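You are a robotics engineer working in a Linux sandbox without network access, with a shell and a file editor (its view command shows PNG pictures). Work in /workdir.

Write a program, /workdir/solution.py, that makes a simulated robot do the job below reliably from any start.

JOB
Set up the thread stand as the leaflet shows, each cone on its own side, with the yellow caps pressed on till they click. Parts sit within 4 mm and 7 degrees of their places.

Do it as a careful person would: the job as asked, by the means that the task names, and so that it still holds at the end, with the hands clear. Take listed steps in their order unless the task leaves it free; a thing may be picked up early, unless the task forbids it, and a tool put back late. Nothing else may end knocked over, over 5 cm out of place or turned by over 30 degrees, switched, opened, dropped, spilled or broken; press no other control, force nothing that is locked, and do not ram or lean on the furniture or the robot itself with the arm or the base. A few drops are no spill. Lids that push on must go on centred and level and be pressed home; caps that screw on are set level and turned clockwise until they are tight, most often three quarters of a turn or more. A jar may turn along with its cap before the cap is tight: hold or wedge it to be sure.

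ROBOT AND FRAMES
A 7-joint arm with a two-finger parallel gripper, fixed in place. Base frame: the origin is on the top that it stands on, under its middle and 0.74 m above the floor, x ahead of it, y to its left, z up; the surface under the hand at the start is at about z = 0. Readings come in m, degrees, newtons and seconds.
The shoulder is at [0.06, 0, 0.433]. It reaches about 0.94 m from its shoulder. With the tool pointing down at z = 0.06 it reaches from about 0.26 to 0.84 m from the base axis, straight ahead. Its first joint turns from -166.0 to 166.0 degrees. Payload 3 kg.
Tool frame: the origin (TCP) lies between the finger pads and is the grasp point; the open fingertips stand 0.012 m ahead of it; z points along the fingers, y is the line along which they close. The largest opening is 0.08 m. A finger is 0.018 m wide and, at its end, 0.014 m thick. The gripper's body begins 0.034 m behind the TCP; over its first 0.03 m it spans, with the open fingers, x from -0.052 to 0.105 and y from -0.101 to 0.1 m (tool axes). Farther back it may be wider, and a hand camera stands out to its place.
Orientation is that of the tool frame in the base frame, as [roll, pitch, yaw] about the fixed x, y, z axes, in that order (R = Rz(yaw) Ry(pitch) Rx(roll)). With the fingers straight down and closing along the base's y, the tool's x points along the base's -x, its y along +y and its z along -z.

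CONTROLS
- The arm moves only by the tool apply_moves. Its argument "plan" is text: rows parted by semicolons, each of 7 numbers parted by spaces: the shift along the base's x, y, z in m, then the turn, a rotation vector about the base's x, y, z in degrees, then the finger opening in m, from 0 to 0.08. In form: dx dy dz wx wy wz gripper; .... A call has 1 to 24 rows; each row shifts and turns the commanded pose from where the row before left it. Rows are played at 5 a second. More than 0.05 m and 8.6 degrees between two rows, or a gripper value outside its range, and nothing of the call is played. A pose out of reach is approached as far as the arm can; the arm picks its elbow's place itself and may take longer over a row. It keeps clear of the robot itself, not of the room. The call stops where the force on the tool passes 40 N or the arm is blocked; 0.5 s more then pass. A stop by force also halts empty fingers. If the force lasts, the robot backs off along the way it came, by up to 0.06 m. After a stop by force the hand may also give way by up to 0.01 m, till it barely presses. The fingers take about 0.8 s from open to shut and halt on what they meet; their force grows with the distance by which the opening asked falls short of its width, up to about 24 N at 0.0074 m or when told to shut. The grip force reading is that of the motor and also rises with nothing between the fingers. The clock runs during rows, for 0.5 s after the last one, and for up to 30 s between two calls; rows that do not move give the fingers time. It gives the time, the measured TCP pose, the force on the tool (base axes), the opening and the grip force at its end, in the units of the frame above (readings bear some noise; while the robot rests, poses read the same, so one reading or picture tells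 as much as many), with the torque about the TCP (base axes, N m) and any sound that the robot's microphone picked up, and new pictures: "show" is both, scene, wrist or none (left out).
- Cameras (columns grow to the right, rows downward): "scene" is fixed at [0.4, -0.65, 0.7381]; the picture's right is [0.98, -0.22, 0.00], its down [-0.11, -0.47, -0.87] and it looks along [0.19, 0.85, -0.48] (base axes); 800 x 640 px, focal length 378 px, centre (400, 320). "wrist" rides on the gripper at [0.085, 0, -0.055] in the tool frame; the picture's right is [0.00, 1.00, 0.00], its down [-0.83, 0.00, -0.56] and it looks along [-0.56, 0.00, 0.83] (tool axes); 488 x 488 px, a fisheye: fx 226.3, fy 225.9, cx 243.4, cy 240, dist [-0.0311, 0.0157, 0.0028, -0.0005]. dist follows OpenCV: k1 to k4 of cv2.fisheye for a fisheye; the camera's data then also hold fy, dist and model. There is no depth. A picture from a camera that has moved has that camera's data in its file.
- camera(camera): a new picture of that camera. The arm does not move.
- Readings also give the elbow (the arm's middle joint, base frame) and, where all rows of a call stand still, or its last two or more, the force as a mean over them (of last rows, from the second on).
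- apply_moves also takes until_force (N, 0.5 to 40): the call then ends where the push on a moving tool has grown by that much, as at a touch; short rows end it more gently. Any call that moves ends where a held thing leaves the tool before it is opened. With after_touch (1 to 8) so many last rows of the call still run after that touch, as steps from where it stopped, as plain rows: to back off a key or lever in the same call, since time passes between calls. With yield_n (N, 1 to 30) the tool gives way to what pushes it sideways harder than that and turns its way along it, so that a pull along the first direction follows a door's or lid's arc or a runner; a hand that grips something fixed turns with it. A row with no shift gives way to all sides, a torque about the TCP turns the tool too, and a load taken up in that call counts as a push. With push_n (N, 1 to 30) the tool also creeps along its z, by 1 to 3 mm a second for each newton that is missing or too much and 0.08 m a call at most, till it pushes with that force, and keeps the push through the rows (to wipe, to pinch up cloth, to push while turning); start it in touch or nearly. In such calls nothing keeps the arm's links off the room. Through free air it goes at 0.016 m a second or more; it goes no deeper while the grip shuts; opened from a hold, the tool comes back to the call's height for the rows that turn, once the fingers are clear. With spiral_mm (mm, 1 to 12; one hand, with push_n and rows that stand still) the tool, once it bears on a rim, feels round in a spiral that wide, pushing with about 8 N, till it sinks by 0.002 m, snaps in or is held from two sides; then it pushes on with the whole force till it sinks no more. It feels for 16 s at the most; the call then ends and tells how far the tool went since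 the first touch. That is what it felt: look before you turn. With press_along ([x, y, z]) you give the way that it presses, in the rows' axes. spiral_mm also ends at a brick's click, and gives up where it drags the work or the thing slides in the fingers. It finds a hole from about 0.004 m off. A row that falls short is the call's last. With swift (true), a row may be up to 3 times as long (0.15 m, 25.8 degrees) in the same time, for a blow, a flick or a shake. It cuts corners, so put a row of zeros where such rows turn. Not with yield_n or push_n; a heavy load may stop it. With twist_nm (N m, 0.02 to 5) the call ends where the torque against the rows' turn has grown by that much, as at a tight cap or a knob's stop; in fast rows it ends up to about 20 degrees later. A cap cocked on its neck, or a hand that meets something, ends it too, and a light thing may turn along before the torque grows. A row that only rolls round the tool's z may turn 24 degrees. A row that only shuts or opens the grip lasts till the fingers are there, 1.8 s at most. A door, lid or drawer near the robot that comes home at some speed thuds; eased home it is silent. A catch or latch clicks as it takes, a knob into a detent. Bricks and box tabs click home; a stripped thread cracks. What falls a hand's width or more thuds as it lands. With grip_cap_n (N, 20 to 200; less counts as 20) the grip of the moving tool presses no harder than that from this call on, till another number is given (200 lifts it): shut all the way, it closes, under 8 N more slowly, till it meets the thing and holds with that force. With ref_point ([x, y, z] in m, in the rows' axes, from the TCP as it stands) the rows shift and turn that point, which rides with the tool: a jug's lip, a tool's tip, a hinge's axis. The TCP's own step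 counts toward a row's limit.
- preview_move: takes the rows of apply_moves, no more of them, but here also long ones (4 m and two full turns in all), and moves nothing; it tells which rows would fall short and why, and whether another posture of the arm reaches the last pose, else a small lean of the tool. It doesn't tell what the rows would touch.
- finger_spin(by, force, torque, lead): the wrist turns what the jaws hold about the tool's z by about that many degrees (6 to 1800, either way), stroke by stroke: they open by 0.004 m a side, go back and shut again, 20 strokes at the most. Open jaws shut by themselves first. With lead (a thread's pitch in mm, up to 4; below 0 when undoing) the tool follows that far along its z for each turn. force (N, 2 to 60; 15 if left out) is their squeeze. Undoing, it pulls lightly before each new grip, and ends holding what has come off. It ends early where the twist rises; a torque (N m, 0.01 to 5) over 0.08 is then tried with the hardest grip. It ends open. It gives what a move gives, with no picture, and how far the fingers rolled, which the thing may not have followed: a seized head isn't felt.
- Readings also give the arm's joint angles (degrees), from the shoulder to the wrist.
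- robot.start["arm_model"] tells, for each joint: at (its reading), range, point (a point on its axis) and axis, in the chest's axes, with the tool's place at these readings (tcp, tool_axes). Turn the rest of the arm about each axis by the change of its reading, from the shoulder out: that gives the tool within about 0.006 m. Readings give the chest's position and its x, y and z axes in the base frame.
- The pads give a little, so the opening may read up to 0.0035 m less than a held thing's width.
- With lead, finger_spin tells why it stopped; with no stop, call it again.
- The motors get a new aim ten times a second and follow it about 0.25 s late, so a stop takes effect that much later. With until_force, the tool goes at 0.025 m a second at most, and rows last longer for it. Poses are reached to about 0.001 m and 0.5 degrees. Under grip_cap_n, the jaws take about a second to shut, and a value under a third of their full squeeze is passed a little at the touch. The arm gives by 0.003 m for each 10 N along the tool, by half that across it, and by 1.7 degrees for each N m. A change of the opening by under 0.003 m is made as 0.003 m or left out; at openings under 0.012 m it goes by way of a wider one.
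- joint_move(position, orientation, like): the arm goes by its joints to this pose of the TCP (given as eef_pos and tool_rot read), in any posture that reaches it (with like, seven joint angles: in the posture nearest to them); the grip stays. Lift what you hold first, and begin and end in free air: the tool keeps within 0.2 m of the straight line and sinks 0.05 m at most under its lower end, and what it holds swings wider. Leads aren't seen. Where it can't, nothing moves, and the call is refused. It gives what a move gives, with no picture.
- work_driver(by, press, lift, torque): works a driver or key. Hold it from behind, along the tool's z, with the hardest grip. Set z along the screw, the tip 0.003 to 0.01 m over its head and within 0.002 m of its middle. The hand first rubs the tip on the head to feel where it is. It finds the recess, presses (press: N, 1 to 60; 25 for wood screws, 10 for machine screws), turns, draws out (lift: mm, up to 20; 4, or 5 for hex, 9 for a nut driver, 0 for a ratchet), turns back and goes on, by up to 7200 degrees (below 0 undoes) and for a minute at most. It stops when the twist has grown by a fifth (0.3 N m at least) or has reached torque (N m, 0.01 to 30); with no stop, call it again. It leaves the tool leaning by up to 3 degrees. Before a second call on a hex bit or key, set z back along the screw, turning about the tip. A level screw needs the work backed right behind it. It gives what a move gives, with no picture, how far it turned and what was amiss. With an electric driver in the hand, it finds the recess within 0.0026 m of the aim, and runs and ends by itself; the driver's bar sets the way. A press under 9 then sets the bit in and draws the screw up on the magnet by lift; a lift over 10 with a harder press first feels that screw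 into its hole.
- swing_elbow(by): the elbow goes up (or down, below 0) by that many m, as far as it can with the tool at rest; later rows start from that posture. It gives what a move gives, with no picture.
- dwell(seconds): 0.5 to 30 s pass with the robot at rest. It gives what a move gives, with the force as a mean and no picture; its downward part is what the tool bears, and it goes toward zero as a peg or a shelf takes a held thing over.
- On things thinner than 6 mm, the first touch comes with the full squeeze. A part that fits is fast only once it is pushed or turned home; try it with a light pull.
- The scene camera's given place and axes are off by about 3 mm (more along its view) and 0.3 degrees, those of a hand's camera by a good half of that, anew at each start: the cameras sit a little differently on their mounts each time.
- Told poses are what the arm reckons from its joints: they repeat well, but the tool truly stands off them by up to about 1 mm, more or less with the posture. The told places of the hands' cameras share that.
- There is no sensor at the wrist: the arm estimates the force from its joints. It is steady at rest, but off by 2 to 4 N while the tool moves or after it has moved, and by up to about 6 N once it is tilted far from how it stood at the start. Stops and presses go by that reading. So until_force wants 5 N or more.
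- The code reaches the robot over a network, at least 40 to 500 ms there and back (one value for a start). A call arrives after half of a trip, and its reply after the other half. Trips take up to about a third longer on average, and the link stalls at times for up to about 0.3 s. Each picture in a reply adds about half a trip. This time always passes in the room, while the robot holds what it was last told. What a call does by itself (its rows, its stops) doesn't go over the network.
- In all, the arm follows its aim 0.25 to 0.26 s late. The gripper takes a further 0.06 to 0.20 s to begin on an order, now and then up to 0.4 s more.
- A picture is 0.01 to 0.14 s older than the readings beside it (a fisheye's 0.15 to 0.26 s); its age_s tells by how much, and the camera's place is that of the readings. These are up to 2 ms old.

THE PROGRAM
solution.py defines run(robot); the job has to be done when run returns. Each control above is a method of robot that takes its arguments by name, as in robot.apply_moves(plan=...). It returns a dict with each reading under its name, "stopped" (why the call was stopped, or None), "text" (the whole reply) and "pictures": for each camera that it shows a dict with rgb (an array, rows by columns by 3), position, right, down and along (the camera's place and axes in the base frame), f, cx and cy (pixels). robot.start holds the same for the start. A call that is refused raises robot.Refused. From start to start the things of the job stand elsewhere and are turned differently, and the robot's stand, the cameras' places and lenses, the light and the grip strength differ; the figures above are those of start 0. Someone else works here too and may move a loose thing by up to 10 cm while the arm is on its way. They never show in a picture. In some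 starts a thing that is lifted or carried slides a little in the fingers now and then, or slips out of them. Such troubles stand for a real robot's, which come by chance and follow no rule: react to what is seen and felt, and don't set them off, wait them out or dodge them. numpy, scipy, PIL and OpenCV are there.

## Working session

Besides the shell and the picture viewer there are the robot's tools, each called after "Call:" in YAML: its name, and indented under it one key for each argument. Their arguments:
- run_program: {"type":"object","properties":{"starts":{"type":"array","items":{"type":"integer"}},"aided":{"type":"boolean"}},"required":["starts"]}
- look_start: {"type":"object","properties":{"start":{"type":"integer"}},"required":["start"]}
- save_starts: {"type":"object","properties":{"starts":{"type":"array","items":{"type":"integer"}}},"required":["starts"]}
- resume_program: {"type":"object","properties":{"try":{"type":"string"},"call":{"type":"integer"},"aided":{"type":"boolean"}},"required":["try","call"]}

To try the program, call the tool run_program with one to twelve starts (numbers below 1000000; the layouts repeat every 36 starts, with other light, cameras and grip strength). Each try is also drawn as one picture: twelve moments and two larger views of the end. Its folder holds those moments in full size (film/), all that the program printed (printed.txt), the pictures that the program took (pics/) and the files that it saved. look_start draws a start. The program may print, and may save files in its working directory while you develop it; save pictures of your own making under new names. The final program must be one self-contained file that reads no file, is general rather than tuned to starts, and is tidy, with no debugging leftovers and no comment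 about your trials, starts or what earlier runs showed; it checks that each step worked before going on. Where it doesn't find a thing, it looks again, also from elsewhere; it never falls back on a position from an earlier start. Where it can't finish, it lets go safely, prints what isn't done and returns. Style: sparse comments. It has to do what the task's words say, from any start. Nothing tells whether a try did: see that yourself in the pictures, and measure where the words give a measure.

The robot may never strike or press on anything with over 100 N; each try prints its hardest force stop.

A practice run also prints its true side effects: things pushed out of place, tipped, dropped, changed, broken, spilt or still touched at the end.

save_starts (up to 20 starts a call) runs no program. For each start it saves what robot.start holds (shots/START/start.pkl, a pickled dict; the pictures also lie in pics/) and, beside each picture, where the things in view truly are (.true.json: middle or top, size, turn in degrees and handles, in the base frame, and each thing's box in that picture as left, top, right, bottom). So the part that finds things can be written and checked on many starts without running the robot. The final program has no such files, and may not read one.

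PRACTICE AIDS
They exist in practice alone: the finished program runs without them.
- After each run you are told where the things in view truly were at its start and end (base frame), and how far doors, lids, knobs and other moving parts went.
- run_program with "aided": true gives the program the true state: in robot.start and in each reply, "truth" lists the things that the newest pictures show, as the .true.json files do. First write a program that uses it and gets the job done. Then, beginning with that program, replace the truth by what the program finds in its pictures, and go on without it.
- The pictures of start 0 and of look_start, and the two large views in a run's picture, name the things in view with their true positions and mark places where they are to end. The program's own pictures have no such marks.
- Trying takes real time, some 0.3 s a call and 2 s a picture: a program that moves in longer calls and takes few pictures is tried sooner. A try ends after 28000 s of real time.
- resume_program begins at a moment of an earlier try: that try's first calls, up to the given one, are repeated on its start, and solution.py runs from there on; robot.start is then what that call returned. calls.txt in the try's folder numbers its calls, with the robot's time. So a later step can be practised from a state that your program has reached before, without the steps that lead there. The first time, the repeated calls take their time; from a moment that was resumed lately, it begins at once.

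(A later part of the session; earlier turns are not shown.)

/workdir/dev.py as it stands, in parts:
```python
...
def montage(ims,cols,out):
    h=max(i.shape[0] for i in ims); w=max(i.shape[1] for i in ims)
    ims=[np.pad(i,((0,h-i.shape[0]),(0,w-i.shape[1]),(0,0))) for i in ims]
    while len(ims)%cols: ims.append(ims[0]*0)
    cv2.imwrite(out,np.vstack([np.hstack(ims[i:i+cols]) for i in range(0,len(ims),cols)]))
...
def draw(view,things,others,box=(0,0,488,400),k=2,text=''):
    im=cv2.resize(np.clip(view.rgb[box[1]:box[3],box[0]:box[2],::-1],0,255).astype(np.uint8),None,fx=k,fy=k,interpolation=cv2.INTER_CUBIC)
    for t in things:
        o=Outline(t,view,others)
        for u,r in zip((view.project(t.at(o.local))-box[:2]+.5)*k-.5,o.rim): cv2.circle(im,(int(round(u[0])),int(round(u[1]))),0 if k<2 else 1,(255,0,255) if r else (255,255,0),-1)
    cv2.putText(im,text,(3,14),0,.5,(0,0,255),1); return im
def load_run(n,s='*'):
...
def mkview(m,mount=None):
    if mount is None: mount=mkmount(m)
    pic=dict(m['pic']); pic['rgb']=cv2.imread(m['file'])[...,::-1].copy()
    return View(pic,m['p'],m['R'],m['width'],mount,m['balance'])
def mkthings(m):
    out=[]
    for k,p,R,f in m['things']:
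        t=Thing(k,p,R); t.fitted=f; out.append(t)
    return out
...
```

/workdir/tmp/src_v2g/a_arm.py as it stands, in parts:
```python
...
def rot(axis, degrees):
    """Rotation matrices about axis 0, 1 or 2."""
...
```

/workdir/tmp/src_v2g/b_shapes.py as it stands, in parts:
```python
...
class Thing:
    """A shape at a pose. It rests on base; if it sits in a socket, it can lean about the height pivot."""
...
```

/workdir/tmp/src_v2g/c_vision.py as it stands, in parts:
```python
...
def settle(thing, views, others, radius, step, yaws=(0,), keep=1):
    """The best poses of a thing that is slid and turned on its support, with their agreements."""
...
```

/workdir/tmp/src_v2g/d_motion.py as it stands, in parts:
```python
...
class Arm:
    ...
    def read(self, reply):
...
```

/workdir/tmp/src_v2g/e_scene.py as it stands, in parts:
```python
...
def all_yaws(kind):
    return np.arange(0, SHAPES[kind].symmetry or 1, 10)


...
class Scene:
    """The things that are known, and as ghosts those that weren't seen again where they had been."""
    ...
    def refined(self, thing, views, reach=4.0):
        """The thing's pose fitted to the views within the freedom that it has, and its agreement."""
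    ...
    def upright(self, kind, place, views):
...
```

Call:
run_program:
  starts: [220,221,222,239,240,248]
  aided: true

```text
start 220: the program ran to its end; ended at 1051 s after 552 calls; force stops 0; side effects: none; picture: runs/043_start220/film.png
truly, at the start (base frame, m): thread stand foot middle [0.258, -0.414, 0.018], turned -114.0 degrees; cone spindle middle [0.36, -0.063, 0.067], turned -92.0 degrees; cone holder middle [0.245, -0.079, 0.018], turned -92.0 degrees; red thread cone middle [0.344, -0.726, 0.044], turned -83.0 degrees; cone spindle middle [0.358, -0.133, 0.067], turned -92.0 degrees; cone holder middle [0.241, -0.179, 0.018], turned -92.0 degrees; blue thread cone middle [0.331, -0.617, 0.044], turned -83.0 degrees; guide mast middle [0.355, -0.203, 0.091], turned -92.0 degrees; thread guide middle [0.211, -0.687, 0.013], turned -83.0 degrees; spindle cap middle [0.254, -0.606, 0.013], turned -83.0 degrees; spindle cap middle [0.272, -0.755, 0.013], turned -83.0 degrees; spindle tray middle [0.288, -0.13, 0.014], turned -92.0 degrees; thread stand leaflet middle [0.555, -0.432, 0.133], turned -88.0 degrees
truly, at the end (base frame, m): thread stand foot middle [0.258, -0.414, 0.018], turned -114.0 degrees; cone holder middle [0.264, -0.356, 0.042], turned -132.0 degrees; red thread cone middle [0.265, -0.356, 0.078], turned -77.0 degrees; cone holder middle [0.219, -0.457, 0.042], turned 138.0 degrees; blue thread cone middle [0.22, -0.457, 0.078], turned -77.0 degrees; guide mast middle [0.294, -0.43, 0.097], turned 65.0 degrees; thread guide middle [0.269, -0.418, 0.172], turned -115.0 degrees; spindle cap middle [0.265, -0.356, 0.132], turned -167.0 degrees; spindle cap middle [0.22, -0.457, 0.132],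 turned -78.0 degrees; thread stand leaflet middle [0.557, -0.432, 0.133], turned -88.0 degrees; thread cone tray middle [0.268, -0.68, 0.007], turned -83.0 degrees; spindle tray middle [0.288, -0.13, 0.014], turned -92.0 degrees
spindle, left: dropped on purpose
spindle, right: the spindle had to be drawn out
spindle, right: the spindle needs another grip
mast, back: dropped on purpose
mast, back: the mast needs another grip
mast, back: the socket's rim can't be felt
mast, back: the socket's rim can't be felt
mast, back: the mast needs another grip
The thread stand is set up.

start 221: the program ran to its end; ended at 639 s after 404 calls; force stops 0; side effects: none; picture: runs/043_start221/film.png
truly, at the start (base frame, m): thread stand foot middle [0.291, 0.388, 0.018], turned -97.0 degrees; cone spindle middle [0.354, 0.714, 0.067], turned -93.0 degrees; cone holder middle [0.238, 0.7, 0.018], turned -93.0 degrees; red thread cone middle [0.356, 0.064, 0.044], turned -96.0 degrees; cone spindle middle [0.35, 0.644, 0.067], turned -93.0 degrees; cone holder middle [0.233, 0.601, 0.018], turned -93.0 degrees; blue thread cone middle [0.366, 0.174, 0.044], turned -96.0 degrees; guide mast middle [0.346, 0.574, 0.091], turned -93.0 degrees; thread guide middle [0.234, 0.131, 0.013], turned -96.0 degrees; spindle cap middle [0.294, 0.201, 0.013], turned -96.0 degrees; spindle cap middle [0.279, 0.052, 0.013], turned -96.0 degrees; spindle tray middle [0.28, 0.648, 0.014], turned -93.0 degrees
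truly, at the end (base frame, m): thread stand foot middle [0.291, 0.388, 0.018], turned -97.0 degrees; cone holder middle [0.266, 0.336, 0.042], turned -118.0 degrees; red thread cone middle [0.28, 0.445, 0.078], turned -87.0 degrees; cone holder middle [0.28, 0.445, 0.042], turned -101.0 degrees; blue thread cone middle [0.266, 0.336, 0.078], turned -105.0 degrees; guide mast middle [0.331, 0.383, 0.097], turned 83.0 degrees; thread guide middle [0.303, 0.386, 0.172], turned -97.0 degrees; spindle cap middle [0.28, 0.444, 0.132], turned -170.0 degrees; spindle cap middle [0.266, 0.336, 0.132], turned -43.0 degrees; thread stand leaflet middle [0.555, 0.39, 0.133], turned -90.0 degrees; spindle tray middle [0.28, 0.648, 0.014], turned -93.0 degrees; thread cone tray middle [0.292, 0.126, 0.007], turned -96.0 degrees
spindle, left: the spindle didn't come along
spindle, left: dropped on purpose
mast, back: dropped on purpose
The thread stand is set up.

start 222: the program ran to its end; ended at 1848 s after 1029 calls; force stops 0; side effects: none; picture: runs/043_start222/film.png
truly, at the start (base frame, m): thread stand foot middle [0.49, 0.195, 0.018], turned -120.0 degrees; cone spindle middle [0.778, 0.356, 0.067], turned -146.0 degrees; cone holder middle [0.697, 0.44, 0.018], turned -146.0 degrees; red thread cone middle [0.347, -0.091, 0.044], turned -134.0 degrees; cone spindle middle [0.72, 0.316, 0.067], turned -146.0 degrees; cone holder middle [0.614, 0.383, 0.018], turned -146.0 degrees; blue thread cone middle [0.423, -0.012, 0.044], turned -134.0 degrees; guide mast middle [0.663, 0.277, 0.091], turned -146.0 degrees; thread guide middle [0.293, 0.037, 0.013], turned -134.0 degrees; spindle cap middle [0.383, 0.055, 0.013], turned -134.0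 degrees; spindle cap middle [0.279, -0.053, 0.013], turned -134.0 degrees; thread stand leaflet middle [0.713, -0.003, 0.133], turned -134.0 degrees; thread cone tray middle [0.335, -0.003, 0.007], turned -134.0 degrees
truly, at the end (base frame, m): thread stand foot middle [0.49, 0.195, 0.018], turned -120.0 degrees; cone holder middle [0.448, 0.156, 0.042], turned -164.0 degrees; red thread cone middle [0.501, 0.253, 0.078], turned -133.0 degrees; cone holder middle [0.501, 0.252, 0.042], turned -147.0 degrees; blue thread cone middle [0.448, 0.156, 0.078], turned -119.0 degrees; guide mast middle [0.577, 0.212, 0.087], turned -129.0 degrees; thread guide middle [0.293, 0.037, 0.013], turned -134.0 degrees; spindle cap middle [0.501, 0.252, 0.132], turned -27.0 degrees; spindle cap middle [0.448, 0.156, 0.132], turned 106.0 degrees; thread stand leaflet middle [0.713, -0.003, 0.133], turned -134.0 degrees; thread cone tray middle [0.335, -0.003, 0.007], turned -134.0 degrees; spindle tray middle [0.681, 0.374, 0.014], turned -146.0 degrees
spindle, left: dropped on purpose
mast, back: dropped on purpose
mast, back: no mast is in sight
mast, back: no mast is in sight
mast, back: no mast is in sight
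mast, back: no mast is in sight
mast, back: no mast is in sight
mast, back: no mast is in sight
mast, back: no mast is in sight
mast, back: no mast is in sight
mast, back: no mast is in sight
mast, back: no mast is in sight
mast, back: no mast is in sight
mast, back: no mast is in sight
mast, back: no mast is in sight
mast, back: no mast is in sight
mast, back: no mast is in sight
mast, back: no mast is in sight
mast, back: no mast is in sight
mast, back: no mast is in sight
mast, back: no mast is in sight
mast, back: no mast is in sight
mast, back: no mast is in sight
mast, back: no mast is in sight
mast, back: no mast is in sight
mast, back: no mast is in sight
mast, back: no mast is in sight
mast, back: no mast is in sight
mast, back: no mast is in sight
Not fitted: mast (back), guide (back)

start 239: the program ran to its end; ended at 1101 s after 512 calls; force stops 0; side effects: none; picture: runs/043_start239/film.png
truly, at the start (base frame, m): thread stand foot middle [0.502, 0.194, 0.018], turned 50.0 degrees; cone spindle middle [0.231, 0.018, 0.067], turned 37.0 degrees; cone holder middle [0.316, -0.062, 0.018], turned 37.0 degrees; red thread cone middle [0.7, 0.479, 0.044], turned 44.0 degrees; cone spindle middle [0.287, 0.06, 0.067], turned 37.0 degrees; cone holder middle [0.396, -0.002, 0.018], turned 37.0 degrees; blue thread cone middle [0.622, 0.402, 0.044], turned 44.0 degrees; guide mast middle [0.343, 0.102, 0.091], turned 37.0 degrees; thread guide middle [0.75, 0.349, 0.013], turned 44.0 degrees; spindle cap middle [0.66, 0.334, 0.013], turned 44.0 degrees; spindle cap middle [0.767, 0.439, 0.013], turned 44.0 degrees; thread stand leaflet middle [0.322, 0.399, 0.133], turned 45.0 degrees
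truly, at the end (base frame, m): thread stand foot middle [0.502, 0.194, 0.018], turned 50.0 degrees; cone holder middle [0.48, 0.141, 0.042], turned 89.0 degrees; red thread cone middle [0.481, 0.141, 0.078], turned 5.0 degrees; cone holder middle [0.551, 0.224, 0.042], turned -6.0 degrees; blue thread cone middle [0.551, 0.225, 0.078], turned 34.0 degrees; guide mast middle [0.472, 0.22, 0.097], turned 51.0 degrees; thread guide middle [0.493, 0.202, 0.172], turned 51.0 degrees; spindle cap middle [0.481, 0.141, 0.132], turned -10.0 degrees; spindle cap middle [0.551, 0.224, 0.132], turned -131.0 degrees; thread stand leaflet middle [0.321, 0.4, 0.133], turned 45.0 degrees; spindle tray middle [0.329, 0.004, 0.014], turned 37.0 degrees; thread cone tray middle [0.71, 0.39, 0.007], turned 44.0 degrees
spindle, left: dropped on purpose
spindle, left: the spindle needs another grip
spindle, right: the leaflet isn't where it was
holder, left: the holder isn't where it was
mast, back: dropped on purpose
mast, back: the mast needs another grip
The thread stand is set up.

start 240: the program ran to its end; ended at 902 s after 485 calls; force stops 0; side effects: none; picture: runs/043_start240/film.png
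truly, at the start (base frame, m): thread stand foot middle [0.461, -0.277, 0.018], turned -179.0 degrees; cone spindle middle [0.768, -0.347, 0.067], turned -180.0 degrees; cone holder middle [0.748, -0.232, 0.018], turned -180.0 degrees; red thread cone middle [0.157, -0.364, 0.044], turned 173.0 degrees; cone spindle middle [0.698, -0.347, 0.067], turned -180.0 degrees; cone holder middle [0.648, -0.232, 0.018], turned -180.0 degrees; blue thread cone middle [0.266, -0.377, 0.044], turned 173.0 degrees; guide mast middle [0.628, -0.347, 0.091], turned -180.0 degrees; thread guide middle [0.227, -0.243, 0.013], turned 173.0 degrees; spindle cap middle [0.295, -0.305, 0.013], turned 173.0 degrees; spindle cap middle [0.146, -0.287, 0.013], turned 173.0 degrees; thread cone tray middle [0.22, -0.301, 0.007], turned 173.0 degrees; thread stand leaflet middle [0.45, -0.556, 0.133], turned -179.0 degrees; spindle tray middle [0.698, -0.277, 0.014], turned -180.0 degrees
truly, at the end (base frame, m): thread stand foot middle [0.461, -0.277, 0.018], turned -179.0 degrees; cone holder middle [0.406, -0.261, 0.042], turned 166.0 degrees; red thread cone middle [0.517, -0.257, 0.078], turned -135.0 degrees; cone holder middle [0.517, -0.257, 0.042], turned 176.0 degrees; blue thread cone middle [0.407, -0.26, 0.078], turned -153.0 degrees; guide mast middle [0.462, -0.317, 0.097], turned -90.0 degrees; thread guide middle [0.462, -0.289, 0.172], turned -180.0 degrees; spindle cap middle [0.518, -0.257, 0.132], turned -159.0 degrees; spindle cap middle [0.406, -0.26, 0.132], turned -137.0 degrees; thread stand leaflet middle [0.45, -0.556, 0.133], turned -179.0 degrees; spindle tray middle [0.698, -0.277, 0.014], turned -180.0 degrees; thread cone tray middle [0.22, -0.301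, 0.007], turned 173.0 degrees
spindle, left: dropped on purpose
holder, right: the holder isn't where it was
mast, back: dropped on purpose
mast, back: the socket's rim can't be felt
mast, back: the socket's rim can't be felt
mast, back: the mast needs another grip
The thread stand is set up.

start 248: the program ran to its end; ended at 866 s after 459 calls; force stops 1, the hardest at 53 N; side effects: none; picture: runs/043_start248/film.png
truly, at the start (base frame, m): thread stand foot middle [0.47, 0.182, 0.018], turned -136.0 degrees; cone spindle middle [0.758, 0.327, 0.067], turned -149.0 degrees; cone holder middle [0.682, 0.415, 0.018], turned -149.0 degrees; red thread cone middle [0.324, -0.081, 0.044], turned -131.0 degrees; cone spindle middle [0.698, 0.291, 0.067], turned -149.0 degrees; cone holder middle [0.596, 0.364, 0.018], turned -149.0 degrees; blue thread cone middle [0.396, 0.003, 0.044], turned -131.0 degrees; guide mast middle [0.639, 0.255, 0.091], turned -149.0 degrees; thread guide middle [0.264, 0.044, 0.013], turned -131.0 degrees; spindle cap middle [0.352, 0.067, 0.013], turned -131.0 degrees; spindle cap middle [0.255, -0.047, 0.013], turned -131.0 degrees; thread stand leaflet middle [0.668, -0.045, 0.133], turned -135.0 degrees; thread cone tray middle [0.307, 0.007, 0.007], turned -131.0 degrees; spindle tray middle [0.662, 0.351, 0.014], turned -149.0 degrees
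truly, at the end (base frame, m): thread stand foot middle [0.47, 0.182, 0.018], turned -136.0 degrees; cone holder middle [0.419, 0.157, 0.042], turned -170.0 degrees; red thread cone middle [0.498, 0.232, 0.078], turned -88.0 degrees; cone holder middle [0.498, 0.233, 0.042], turned 165.0 degrees; blue thread cone middle [0.419, 0.157, 0.078], turned -103.0 degrees; guide mast middle [0.498, 0.153, 0.097], turned 133.0 degrees; thread guide middle [0.479, 0.173, 0.172], turned -137.0 degrees; spindle cap middle [0.497, 0.233, 0.132], turned -96.0 degrees; spindle cap middle [0.418, 0.157, 0.132], turned -145.0 degrees; thread stand leaflet middle [0.668, -0.045, 0.133], turned -135.0 degrees; thread cone tray middle [0.307, 0.007, 0.007], turned -131.0 degrees; spindle tray middle [0.662, 0.351, 0.014], turned -149.0 degrees
spindle, left: dropped on purpose
spindle, right: the fingers didn't close on the spindle alone
holder, right: the holder isn't where it was
mast, back: dropped on purpose
The thread stand is set up.
```

```bash
cd /workdir; grep -n -A45 "DROP mast" runs/043_start222/log.txt | cut -c1-130; echo; grep -n -B8 -A6 "stopped:" runs/043_start248/log.txt | grep -v -E "grown|touch" | grep -B8 -A6 -iE "40 N|force on|passed" | cut -c1-170 | head -50; grep -h "stopped:" runs/043_start248/log.txt | cut -c14-90 | sed 's/[0-9.]\+/#/g' | sort | uniq -c
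```

```text
474: 424.0 c260 DROP mast [0.529, 0.177, 0.231]
475- 424.0 c260 TROUBLE dropped on purpose [0.529 0.177 0.231]
476- 426.4 c262 travel 1 [  20.   12.    0.  137.   -0.   31. -120.] [  17.   13.    0.  134.   -0.   34. -124.]
477- 428.1 c264 -- view 77 tcp [0.556 0.155 0.242] cpu 26
478- 428.1 c264 travel 1 [  18.   13.   -0.  134.   -0.   34. -124.] [ 21.   6.   0. 144.  -0.  30.  -0.]
479- 432.7 c266 -- view 78 tcp [0.496 0.165 0.242] cpu 26
480- 432.7 c266 travel 1 [ 27.   6.  -6. 144.   1.  30.  -1.] [ 91.  32. -66. 131.  44.  44.  93.]
481- 437.4 c269 -- view 79 tcp [0.534 0.212 0.242] cpu 26
482- 437.4 c269    follow spindle tray 0.79 err  -1.6   1.1   0.9 yaw  0.2 lean 0.0/0 
483- 437.4 c269    follow cone tray 0.54 err  -1.4  -0.0   0.4 yaw  0.3 lean 0.0/0 
484- 437.4 c269    follow foot 0.55 err  -0.4  -0.6   0.2 yaw  1.2 lean 0.0/0 
485- 437.4 c269    follow leaflet 0.92 err  -0.6   1.2  -1.0 yaw  0.4 lean 0.0/0 
486- 437.4 c269    on site mast 0.10 err -55.7 -34.7   9.9 yaw  7.8 lean 0.5/0 0.4
487- 437.4 c269    discover mast 0.26 err -14.1  -7.2   9.2 yaw -37.5 lean 0.0/0 False
488- 437.4 c269    discover mast 0.11 err 162.1  77.2 -76.1 yaw -26.8 lean 90.0/0 False
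489- 437.4 c269    discover mast 0.02 err  84.6  66.5   4.4 yaw -16.8 lean 0.6/0 False
490- 437.4 c269 travel 1 [ 91.  33. -67. 131.  45.  45.  92.] [ 80. -24.  -0. 136.  -0.  68.  -0.]
491- 445.1 c271 -- view 80 tcp [0.133 0.414 0.48 ] cpu 30
492- 445.1 c271 travel 1 [ 80. -24.  -0. 136.  -0.  68.   0.] [ 40. -24.  -0. 136.  -0.  68.  -0.]
493- 447.9 c273 -- view 81 tcp [0.382 0.27  0.48 ] cpu 30
494- 447.9 c273 travel 1 [ 40. -24.   0. 136.   0.  68.   0.] [  0. -24.   0. 136.   0.  68.   0.]
495- 450.6 c275 -- view 82 tcp [0.48 0.   0.48] cpu 30
496- 450.6 c275 travel 1 [  0. -24.  -0. 136.   0.  68.  -0.] [-40. -24.   0. 136.   0.  68.   0.]
497- 453.5 c277 -- view 83 tcp [ 0.382 -0.27   0.48 ] cpu 30
498- 453.5 c277 travel 1 [-38. -24.  -1. 136.  -1.  68.   0.] [-80. -24.   0. 136.   0.  68.   0.]
499- 456.2 c279 -- view 84 tcp [ 0.133 -0.414  0.48 ] cpu 30
500- 456.2 c279    discover mast 0.33 err -150.3 -62.8   9.2 yaw 14.8 lean 0.0/0 False
501- 456.2 c279    discover mast 0.05 err  85.6  64.7   4.4 yaw -16.8 lean 1.2/0 False
502- 456.2 c279 travel 1 [-77. -24.  -2. 136.  -1.  68.   1.] [-70.   7.  -0. 102.   0.  71.  -0.]
503- 459.9 c281 -- view 85 tcp [ 0.265 -0.564  0.48 ] cpu 31
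504- 459.9 c281 travel 1 [-71.   7.   1. 102.  -0.  71.   0.] [-35.   7.  -0. 102.  -0.  71.   0.]
505- 464.0 c283 -- view 86 tcp [ 0.552 -0.344  0.48 ] cpu 31
506- 464.0 c283 travel 1 [-39.   8.   4. 102.  -0.  71.   0.] [  0.   7.   0. 102.   0.  71.   0.]
507- 466.7 c285 -- view 87 tcp [0.66 0.   0.48] cpu 31
508- 466.7 c285 travel 1 [ -2.   7.   3. 102.  -0.  71.   0.] [ 35.   7.   0. 102.   0.  71.  -0.]
509- 469.4 c287 -- view 88 tcp [0.552 0.345 0.48 ] cpu 31
510- 469.4 c287 travel 1 [ 30.   8.   5. 102.  -1.  71.   1.] [ 70.   7.   0. 102.  -0.  71.   0.]
511- 473.6 c289 -- view 89 tcp [0.265 0.564 0.48 ] cpu 31
512- 473.6 c289    discover mast 0.21 err -95.8  45.2   9.2 yaw 38.8 lean 0.0/0 False
513- 473.6 c289    discover mast 0.03 err  84.1  65.8   4.4 yaw -16.8 lean 0.2/0 False
514- 473.6 c289 TROUBLE no mast is in sight [0.265 0.564 0.48 ]
515- 475.9 c291 travel 1 [ 69.   7.   1. 102.   0.  71.   0.] [ 70.  19.  -0. 124.   0.  37.   0.]
516- 478.4 c293 -- view 90 tcp [0.253 0.531 0.242] cpu 32
517- 478.4 c293 travel 1 [ 70.  19.  -0. 124.   0.  37.  -0.] [  67.   26.   -0.  112.   -0.   42. -123.]
518- 482.9 c295 -- view 91 tcp [0.299 0.57  0.242] cpu 32
519- 482.9 c295 travel 1 [  64.   26.    3.  112.   -2.   42. -121.] [119.  39. -50. 110.  39.  50.  98.]

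227- 164.0 c72    held spindle 0.76 err  -0.4   0.3   0.7 lean 0.3/0
228- 164.0 c72 load [-3.000e-01  1.000e-01  1.002e+02] [-0.002 -0.002 -1.   ] 0.0119
229- 164.0 c72 put spindle left cost 0.1
230- 164.0 c72 travel 3 [ 23.  47.   1.  89.  -1.  44. -36.] [ 28.  20.   0. 138.  -0.  22. -46.]
231- 170.3 c76 -- view 26 tcp [0.497 0.232 0.173] cpu 30
232- 170.3 c76    held spindle 0.56 err   0.1   0.1   0.2 lean 0.3/0
233- 170.3 c76 load [ -0.4  -0.  100.2] [-0.001  0.001 -1.   ] 0.0119
234- 170.3 c76    follow foot 0.76 err   0.4  -0.9   0.3 yaw  0.1 lean 0.0/0 
235: 176.1 c78    stopped: stopped in row 18: the force on the tool changed by as much as was asked; the commanded pose now lies on the row's line, as far along as the to
236- 176.1 c78 gauge 1.7 [1.4 0.6 0.5]
237- 179.2 c81 -- view 27 tcp [0.497 0.231 0.142] cpu 30
238- 179.2 c81    held spindle 0.53 err  -0.1   0.6  -0.9 lean 0.4/1
239- 179.2 c81 load [ -0.7   0.  101.9] [ 0.002  0.    -1.   ] 0.0119
240- 179.2 c81    follow foot 0.73 err  -0.0  -0.7   0.3 yaw  0.1 lean 0.0/0 
241- 182.4 c83 peck [0. 0. 0.] 10.6 of 18 [ 0.9  2.4 -0.7]
242: 184.1 c84    stopped: stopped in row 5: the force on the tool changed by as much as was asked; the commanded pose now lies on the row's line, as far along as the too
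243- 184.1 c84 down -1.1 short 0 [ 1.4  2.3 -0.5]
244- 191.6 c90 -- view 28 tcp [0.496 0.231 0.201] cpu 30
245- 191.6 c90    on site spindle 0.40 err  -0.7  -0.2  -1.1 lean 0.9/0 -0.6
246- 191.6 c90 pick spindle cost 4.49 tilt 90.0 hold [  0.   0. 119.] 0.032 lean 79
247- 192.9 c91 travel 2 [ 25.  15.   3. 138.  -1.  26. -46.] [ 77.  43. -39. 117.  -5.  45.  13.]
248- 197.3 c94 -- view 29 tcp [0.525 0.277 0.146] cpu 30
249- 197.3 c94    follow spindle 0.42 err   1.3   2.7   3.1 lean 78.9/101 
250- 197.3 c94    follow foot 0.64 err   1.1  -1.3   0.3 yaw  0.1 lean 0.0/0 
251- 197.3 c94    aim spindle 0.00 err   1.2   2.6   3.1 lean 78.9/101
252- 201.8 c96 -- view 30 tcp [0.532 0.262 0.083] cpu 30
253- 201.8 c96    follow spindle 0.28 err   2.1   3.9   3.1 lean 78.9/101 
254- 201.8 c96    aim spindle 0.00 err   2.0   3.5   3.1 lean 78.9/101
255: 204.9 c97    stopped: stopped in row 2: the force on the tool passed its limit at 53 N (the readings are from after the stop); the commanded pose is now the measured
256- 206.3 c98 end 0.0103 expected 0.008
257- 212.7 c100 pick spindle cost 7.19 tilt -90.0 hold [0. 0. 4.] 0.036000000000000004 lean 101
258- 215.1 c101 travel 1 [ 74.  43. -36. 116.  -9.  44.  14.] [ 77.  44. -39. 116.  -6.  45.  12.]
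259- 217.0 c103 -- view 31 tcp [0.532 0.283 0.147] cpu 31
260- 217.0 c103    follow spindle 0.41 err   0.6   4.5   3.1 lean 101.1/101 
261- 217.0 c103    follow spindle tray 0.78 err   0.1   1.0   0.6 yaw  0.2 lean 0.0/0 
--
336- 323.6 c153 load [92.9  0.8 31.8] [-0.966 -0.007 -0.259] 0.0106
337- 323.6 c153 put spindle right cost 1.45
338- 323.6 c153 travel 2 [ 28.  58.   2.  78.  -6.  67. -12.] [  93.   35.  -39.  146.  -68.   57. -194.]
339- 333.7 c156 -- view 46 tcp [0.414 0.16  0.171] cpu 42
340- 333.7 c156    held spindle 0.40 err  -2.0   1.9  -0.1 lean 0.3/3
341- 333.7 c156 load [93.3  1.1 31.8] [-0.966 -0.011 -0.257] 0.0106
342- 333.7 c156    follow foot 0.72 err   0.7  -0.9   0.3 yaw  0.2 lean 0.0/0 
343- 333.7 c156    follow spindle 0.53 err  -0.7   0.7  -0.7 lean 0.5/0 
344: 339.5 c158    stopped: stopped in row 17: the force on the tool changed by as much as was asked; the commanded pose now lies on the row's line, as far along as the t
345- 339.5 c158 gauge 2.1 [ 2.5  1.3 -0.9]
346- 342.4 c161 -- view 47 tcp [0.414 0.161 0.14 ] cpu 42
347- 342.4 c161    held spindle 0.36 err  -1.5   2.4  -2.2 lean 0.4/3
348- 342.4 c161 load [95.4  1.  32.2] [-0.966 -0.012 -0.256] 0.0106
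349- 342.4 c161    follow foot 0.59 err  -0.1   0.1   0.3 yaw -0.2 lean 0.0/0 
      5   stopped: stopped in row #: the force on the tool changed by as much as was
      7   stopped: stopped in row #: the force on the tool changed by as much as was 
      1  stopped: stopped in row #: the force on the tool changed by as much as was 
      1  stopped: stopped in row #: the force on the tool changed by as much as was a
      1  stopped: stopped in row #: the force on the tool passed its limit at # N (t
```

```bash
cd /workdir; for s in 220 240; do echo == $s; awk '/DROP mast/{f=1} f' runs/043_start$s/log.txt | grep -E "pick |gripped|load |gauge|TROUBLE|end |held|set down|between|put " | cut -c1-150 | head -36; done
```

```text
== 220
 653.4 c351 TROUBLE dropped on purpose [ 0.306 -0.43   0.228]
 686.2 c365 pick mast cost 5.21 tilt -105.0 hold [  0.   0. 105.] 0.036000000000000004 lean 94
 705.4 c372    between mast 0.16 err  -2.5   1.9   4.1 yaw -0.7 lean 94.5/94
 706.8 c373 gripped 0.0114 in tool [101.6  -0.6 -23.5]
 709.5 c375    held mast 0.18 err   0.9  -0.1   4.0 yaw -0.3 lean 94.6/94
 709.5 c375 load [101.5   0.4 -23.6] [-0.965  0.002  0.263] 0.0114
 709.5 c375 put mast back cost inf
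 709.5 c375 set down 0.3 [ 0.595 -0.043  0.011] 90
 730.7 c385 TROUBLE the mast needs another grip [0.508 0.008 0.104]
 764.0 c403 pick mast cost 2.36 tilt -90.0 hold [  0.   0. 166.] 0.032 lean 90
 779.0 c410 end 0.0072 expected 0.008
 785.1 c412 pick mast cost 4.54 tilt -60.0 hold [  0.   0. 146.] 0.036000000000000004 lean 90
 799.0 c419    between mast 0.31 err   0.3  -0.9   0.0 yaw -0.1 lean 90.0/90
 800.3 c420 gripped 0.0114 in tool [121.3  -0.9  81.6]
 803.1 c422    held mast 0.31 err   1.2  -0.4  -0.6 yaw -0.2 lean 89.8/90
 803.1 c422 load [120.8  -0.3  81.8] [-0.866  0.002 -0.5  ] 0.0114
 803.1 c422 put mast back cost 0.7
 814.8 c427    held mast 0.57 err   6.3  -3.1  -0.4 yaw  0.5 lean 0.3/7
 814.8 c427 load [ 1.206e+02 -1.000e-01  8.220e+01] [-0.865  0.001 -0.502] 0.0112
 822.7 c430 TROUBLE the socket's rim can't be felt [ 0.298 -0.441  0.211]
 839.3 c440    held mast 0.19 err  -0.1   3.7   6.4 yaw -0.5 lean 59.6/53
 839.3 c440 load [120.5  -0.2  82.4] [-0.864  0.001 -0.503] 0.0112
 839.3 c440 put mast back cost 0.76
 849.0 c444    held mast 0.50 err   8.2  -3.7  -0.1 yaw  0.7 lean 0.3/9
 849.0 c444 load [120.6  -0.3  82.8] [-0.863  0.002 -0.505] 0.0112
 856.9 c447 TROUBLE the socket's rim can't be felt [ 0.297 -0.442  0.211]
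 873.6 c457    held mast 0.15 err  -0.2   4.9   8.1 yaw  0.2 lean 59.8/51
 873.6 c457 load [120.7  -0.9  82.9] [-0.863  0.008 -0.504] 0.0112
 873.6 c457 put mast back cost 0.76
 873.6 c457 set down 0.5 [0.52  0.001 0.   ] 0
 894.8 c466 TROUBLE the mast needs another grip [ 0.542 -0.013  0.232]
 925.9 c481 pick mast cost 2.38 tilt -90.0 hold [ 0.  0. -2.] 0.036000000000000004 lean 90
 942.5 c488 end 0.0112 expected 0.012
 948.8 c490 pick mast cost 4.63 tilt -60.0 hold [  0.   0. 146.] 0.036000000000000004 lean 90
 963.4 c497    between mast 0.28 err   0.8  -0.9   0.0 yaw  0.2 lean 90.0/90
 964.8 c498 gripped 0.011 in tool [121.4  -0.2  82.8]
== 240
 573.8 c321 TROUBLE dropped on purpose [ 0.463 -0.32   0.23 ]
 608.0 c335 pick mast cost 2.66 tilt -60.0 hold [  0.   0. 166.] 0.032 lean 90
 630.6 c343 end 0.0075 expected 0.008
 637.2 c345 pick mast cost 3.75 tilt -45.0 hold [  0.   0. 146.] 0.036000000000000004 lean 90
 649.9 c352    between mast 0.51 err  -1.4  -1.5  -0.1 yaw -7.9 lean 90.0/90
 651.4 c353 gripped 0.012 in tool [103.3  -0.6 104.2]
 654.2 c355    held mast 0.32 err  -0.3  -2.8  12.3 yaw  0.3 lean 89.9/78
 654.2 c355 load [103.4  -1.3 104.5] [-0.707  0.009 -0.708] 0.012
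 654.2 c355 put mast back cost 0.47
 664.0 c360    held mast 0.37 err   0.1 -12.0  -3.2 yaw  0.3 lean 0.2/13
 664.0 c360 load [103.3  -1.4 104.6] [-0.706  0.009 -0.708] 0.012
 672.0 c363 TROUBLE the socket's rim can't be felt [ 0.452 -0.314  0.212]
 690.0 c374    held mast 0.27 err   9.1   5.7   6.7 yaw  0.4 lean 44.9/33
 690.0 c374 load [103.1  -0.6 104.8] [-0.705  0.007 -0.709] 0.012
 690.0 c374 put mast back cost 0.62
 700.3 c378    held mast 0.35 err   0.6 -12.1  -3.0 yaw -0.5 lean 0.3/13
 700.3 c378 load [102.9  -1.3 104.9] [-0.704  0.01  -0.71 ] 0.012
 708.4 c381 TROUBLE the socket's rim can't be felt [ 0.452 -0.314  0.212]
 726.4 c392    held mast 0.29 err   8.5   5.9   6.3 yaw  0.4 lean 44.7/32
 726.4 c392 load [102.8  -0.9 105.1] [-0.703  0.01  -0.711] 0.012
 726.4 c392 put mast back cost 0.62
 726.4 c392 set down 0.6 [ 0.519 -0.04   0.   ] 1
 741.0 c400 TROUBLE the mast needs another grip [ 0.52  -0.028  0.232]
 773.6 c415 pick mast cost 2.53 tilt -90.0 hold [  0.   0. 166.] 0.032 lean 90
 792.1 c422 end 0.0073 expected 0.008
 798.4 c424 pick mast cost 3.06 tilt -60.0 hold [  0.   0. 146.] 0.036000000000000004 lean 90
 810.9 c431    between mast 0.36 err  -0.8  -0.4   0.0 yaw  0.0 lean 90.0/90
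 812.3 c432 gripped 0.0112 in tool [120.6  -0.5  82. ]
 815.1 c434    held mast 0.29 err  -1.6  -0.8  -0.5 yaw -16.8 lean 89.7/90
 815.1 c434 load [120.2  -0.4  82.4] [-0.864  0.003 -0.503] 0.0112
 815.1 c434 put mast back cost 1.3
 824.6 c438    held mast 0.62 err  -0.0  -0.0   0.9 yaw  0.6 lean 0.2/1
 824.6 c438 load [119.7  -0.4  82.8] [-0.862  0.003 -0.506] 0.0112
 830.5 c440 gauge 2.0 [ 2.  -0.7  5.2]
 833.3 c443    held mast 0.66 err  -0.5   0.5  -1.4 yaw  0.7 lean 0.2/0
 833.3 c443 load [121.   -0.3  84.2] [-0.861  0.002 -0.509] 0.0112
```

```bash
cd /workdir; grep -n "def sweep" -A22 src/c_vision.py; grep -n "def settle" -A26 src/c_vision.py; grep -n "def agreement" -A22 src/c_vision.py;  grep -n "def spread" -A6 src/c_vision.py; sed -n 96,100p runs/043_start248/calls.txt | cut -c1-260; cat > tmp/h1.py <<'EOF'
exec(open('/workdir/dev.py').read())
R=load_run(43,222); views=[mkview(R[n]) for n in (77,78,79)]; sc=Scene(); sc.things=mkthings(R[79])
true=np.array([0.577,0.212,0.087])
for z in (0,0.004,0.01):
    st=Thing('mast',[0.529,0.177,z],np.eye(3)); t0=time.time()
    for s,p in settle(st,views,sc.things,0.111,0.003,all_yaws('mast')[::3],keep=3):
        s2,p2=sc.upright('mast',p.middle,views)
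        print(z,round(s,2),np.round((p.middle-true)*1000),'->',round(s2,2),np.round((p2.middle-true)*1000))
    print(time.time()-t0)
t=Thing('mast',true*[1,1,0],rot(2,-129)); print(sc.refined(t,views)[0], sc.upright('mast',true,views)[0])
montage([draw(v,[t],sc.things,k=1) for v in views]+[draw(v,[],sc.things,k=1) for v in views],3,'/workdir/tmp/o.png')
EOF
python3 tmp/h1.py
```

```text
296:def sweep(thing, views, others, shifts, blur, along=None):
297-    """Rough agreement of the thing at each of the shifts; if along is given, by the edges across it."""
298-    score, weight = np.zeros(len(shifts)), np.full(len(shifts), 1e-9)
299-    for view in views:
300-        outline = Outline(thing, view, others)
301-        w = outline.weight * outline.rim
302-        if along is not None:
303-            points = thing.at(outline.local)
304-            w = w * (unit(view.project(points + MM * along) - view.project(points)) * outline.normal).sum(1) ** 2
305-        if np.count_nonzero(w) < 8:
306-            continue
307-        w = np.cumsum(w)
308-        keep = np.searchsorted(w, np.linspace(0.01, 0.99, 56) * w[-1])
309-        outline.colour, outline.rim, outline.normal = outline.colour[keep], outline.rim[keep], outline.normal[keep]
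310-        uv = view.project(thing.at(outline.local[keep])[:, None] + shifts)
311-        if outline.tinted:
312-            inside, outside = outline.contrast(uv, max(1.5, 0.7 * blur * view.f[0] / norm(thing.middle - view.origin)))
313-            value = inside * (1 - outside)
314-        else:
315-            value = view.edginess(uv, outline.normal[:, None])
316-        shown = view.shows(uv) * w[-1]
317-        score += (value * shown).sum(0)
318-        weight += shown.sum(0) + 3 * w[-1]
322:def settle(thing, views, others, radius, step, yaws=(0,), keep=1):
323-    """The best poses of a thing that is slid and turned on its support, with their agreements."""
324-    offsets = span(-radius, radius, step)
325-    shifts = grid(offsets, offsets, [0])
326-    found = []
327-    for yaw in yaws:
328-        trial = Thing(thing.kind, thing.p, rot(2, yaw) @ thing.R)
329-        trial.p += thing.middle - trial.middle
330-        scores = sweep(trial, views, others, shifts, step)
331-        trial.p += shifts[scores.argmax()]
332-        found.append((scores.max(), trial))
333-    results = []
334-    for _, trial in sorted(found, key=lambda f: -f[0])[:keep]:
335-        turns = 0 if trial.shape.symmetry == 0 and abs(trial.R[2, 2]) > 0.99 else 8
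336-        pixels = max(step * v.f[0] / norm(trial.middle - v.origin) for v in views)
337-        fit(trial, views, others, spread(10, 10, rz=turns), np.clip(pixels, 2.5, 6), pivot=trial.middle, rounds=3)
338-        results.append((agreement(trial, views, others)[0], trial))
339-    return sorted(results, key=lambda f: -f[0])
340-
341-
342-def blobs(kind, view, others):
343-    """Places and headings of patches of the kind's colour and size that no known thing accounts for."""
344-    shape = SHAPES[kind]
345-    mask = cv2.GaussianBlur(view.member(shape.colour), (0, 0), 1.5 if shape.radius > 0.1 else 0.5) > 0.5
346-    if shape.colour in (GREEN, CARD, STEEL):
347-        mask = cv2.morphologyEx(mask.astype(np.uint8), cv2.MORPH_CLOSE, np.ones((3, 3))) > 0
348-    uv = np.argwhere(mask)[:, ::-1].astype(float)
278:def agreement(thing, views, others):
279-    """How well the pictures bear out the thing's pose (0 to 1), what share of it they show, and how many edges."""
280-    score, weight, share = 0.0, 1e-9, 0.0
281-    for view in views:
282-        outline = Outline(thing, view, others)
283-        if outline.share > 0.1:
284-            uv, offsets, strengths = outline.candidates(thing, 2)
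285-            edge = (strengths * np.exp(-0.5 * (offsets / 1.1) ** 2)).max(1)
286-            inside, outside = outline.contrast(uv, 2.0)
287-            edge = np.sqrt(edge * view.edginess(uv, outline.normal))
288-            colour = inside * (1 - outside) if outline.tinted else edge
289-            w = outline.weight * np.where(outline.rim, 1, 0.3)
290-            score += (w * (edge + colour) / 2).sum()
291-            weight += w.sum()
292-            share = max(share, outline.share)
293-    return score / weight, share, weight
294-
295-
296-def sweep(thing, views, others, shifts, blur, along=None):
297-    """Rough agreement of the thing at each of the shifts; if along is given, by the edges across it."""
298-    score, weight = np.zeros(len(shifts)), np.full(len(shifts), 1e-9)
299-    for view in views:
300-        outline = Outline(thing, view, others)
206:def spread(x=0.0, y=0.0, z=0.0, rx=0.0, ry=0.0, rz=0.0):
207-    """How far a pose may be off, in mm and degrees."""
208-    return np.r_[np.array([x, y, z]) * MM, np.radians([rx, ry, rz])]
209-
210-
211-def edge_terms(thing, view, others, reach, axes, pivot):
212-    """Edge candidates around a thing's outline, and how the outline moves with the thing and with the camera."""
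96 201.8 s apply_moves
97 204.9 s apply_moves
98 206.3 s apply_moves
99 207.6 s apply_moves
100 212.7 s apply_moves
0 0.41 [-1. -0. -0.] -> 0.41 [-1. -0. -0.]
0 0.41 [-1. -0. -0.] -> 0.41 [-1. -0. -0.]
0 0.32 [-1. -1. -0.] -> 0.41 [-1. -0. -0.]
1.2385621070861816
0.004 0.36 [-1. -0.  4.] -> 0.41 [-1. -0. -0.]
0.004 0.35 [-1. -0.  4.] -> 0.41 [-1. -0. -0.]
0.004 0.23 [-2. -1.  4.] -> 0.41 [-1. -0. -0.]
1.1011662483215332
0.01 0.23 [-16.  -7.  10.] -> 0.26 [-14.  -7.   9.]
0.01 0.22 [-15.  -7.  10.] -> 0.26 [-14.  -7.   9.]
0.01 0.08 [-124.  -74.   10.] -> 0.09 [-129.  -69.    9.]
1.152587890625
0.40974852280632407 0.40975052679402396
```

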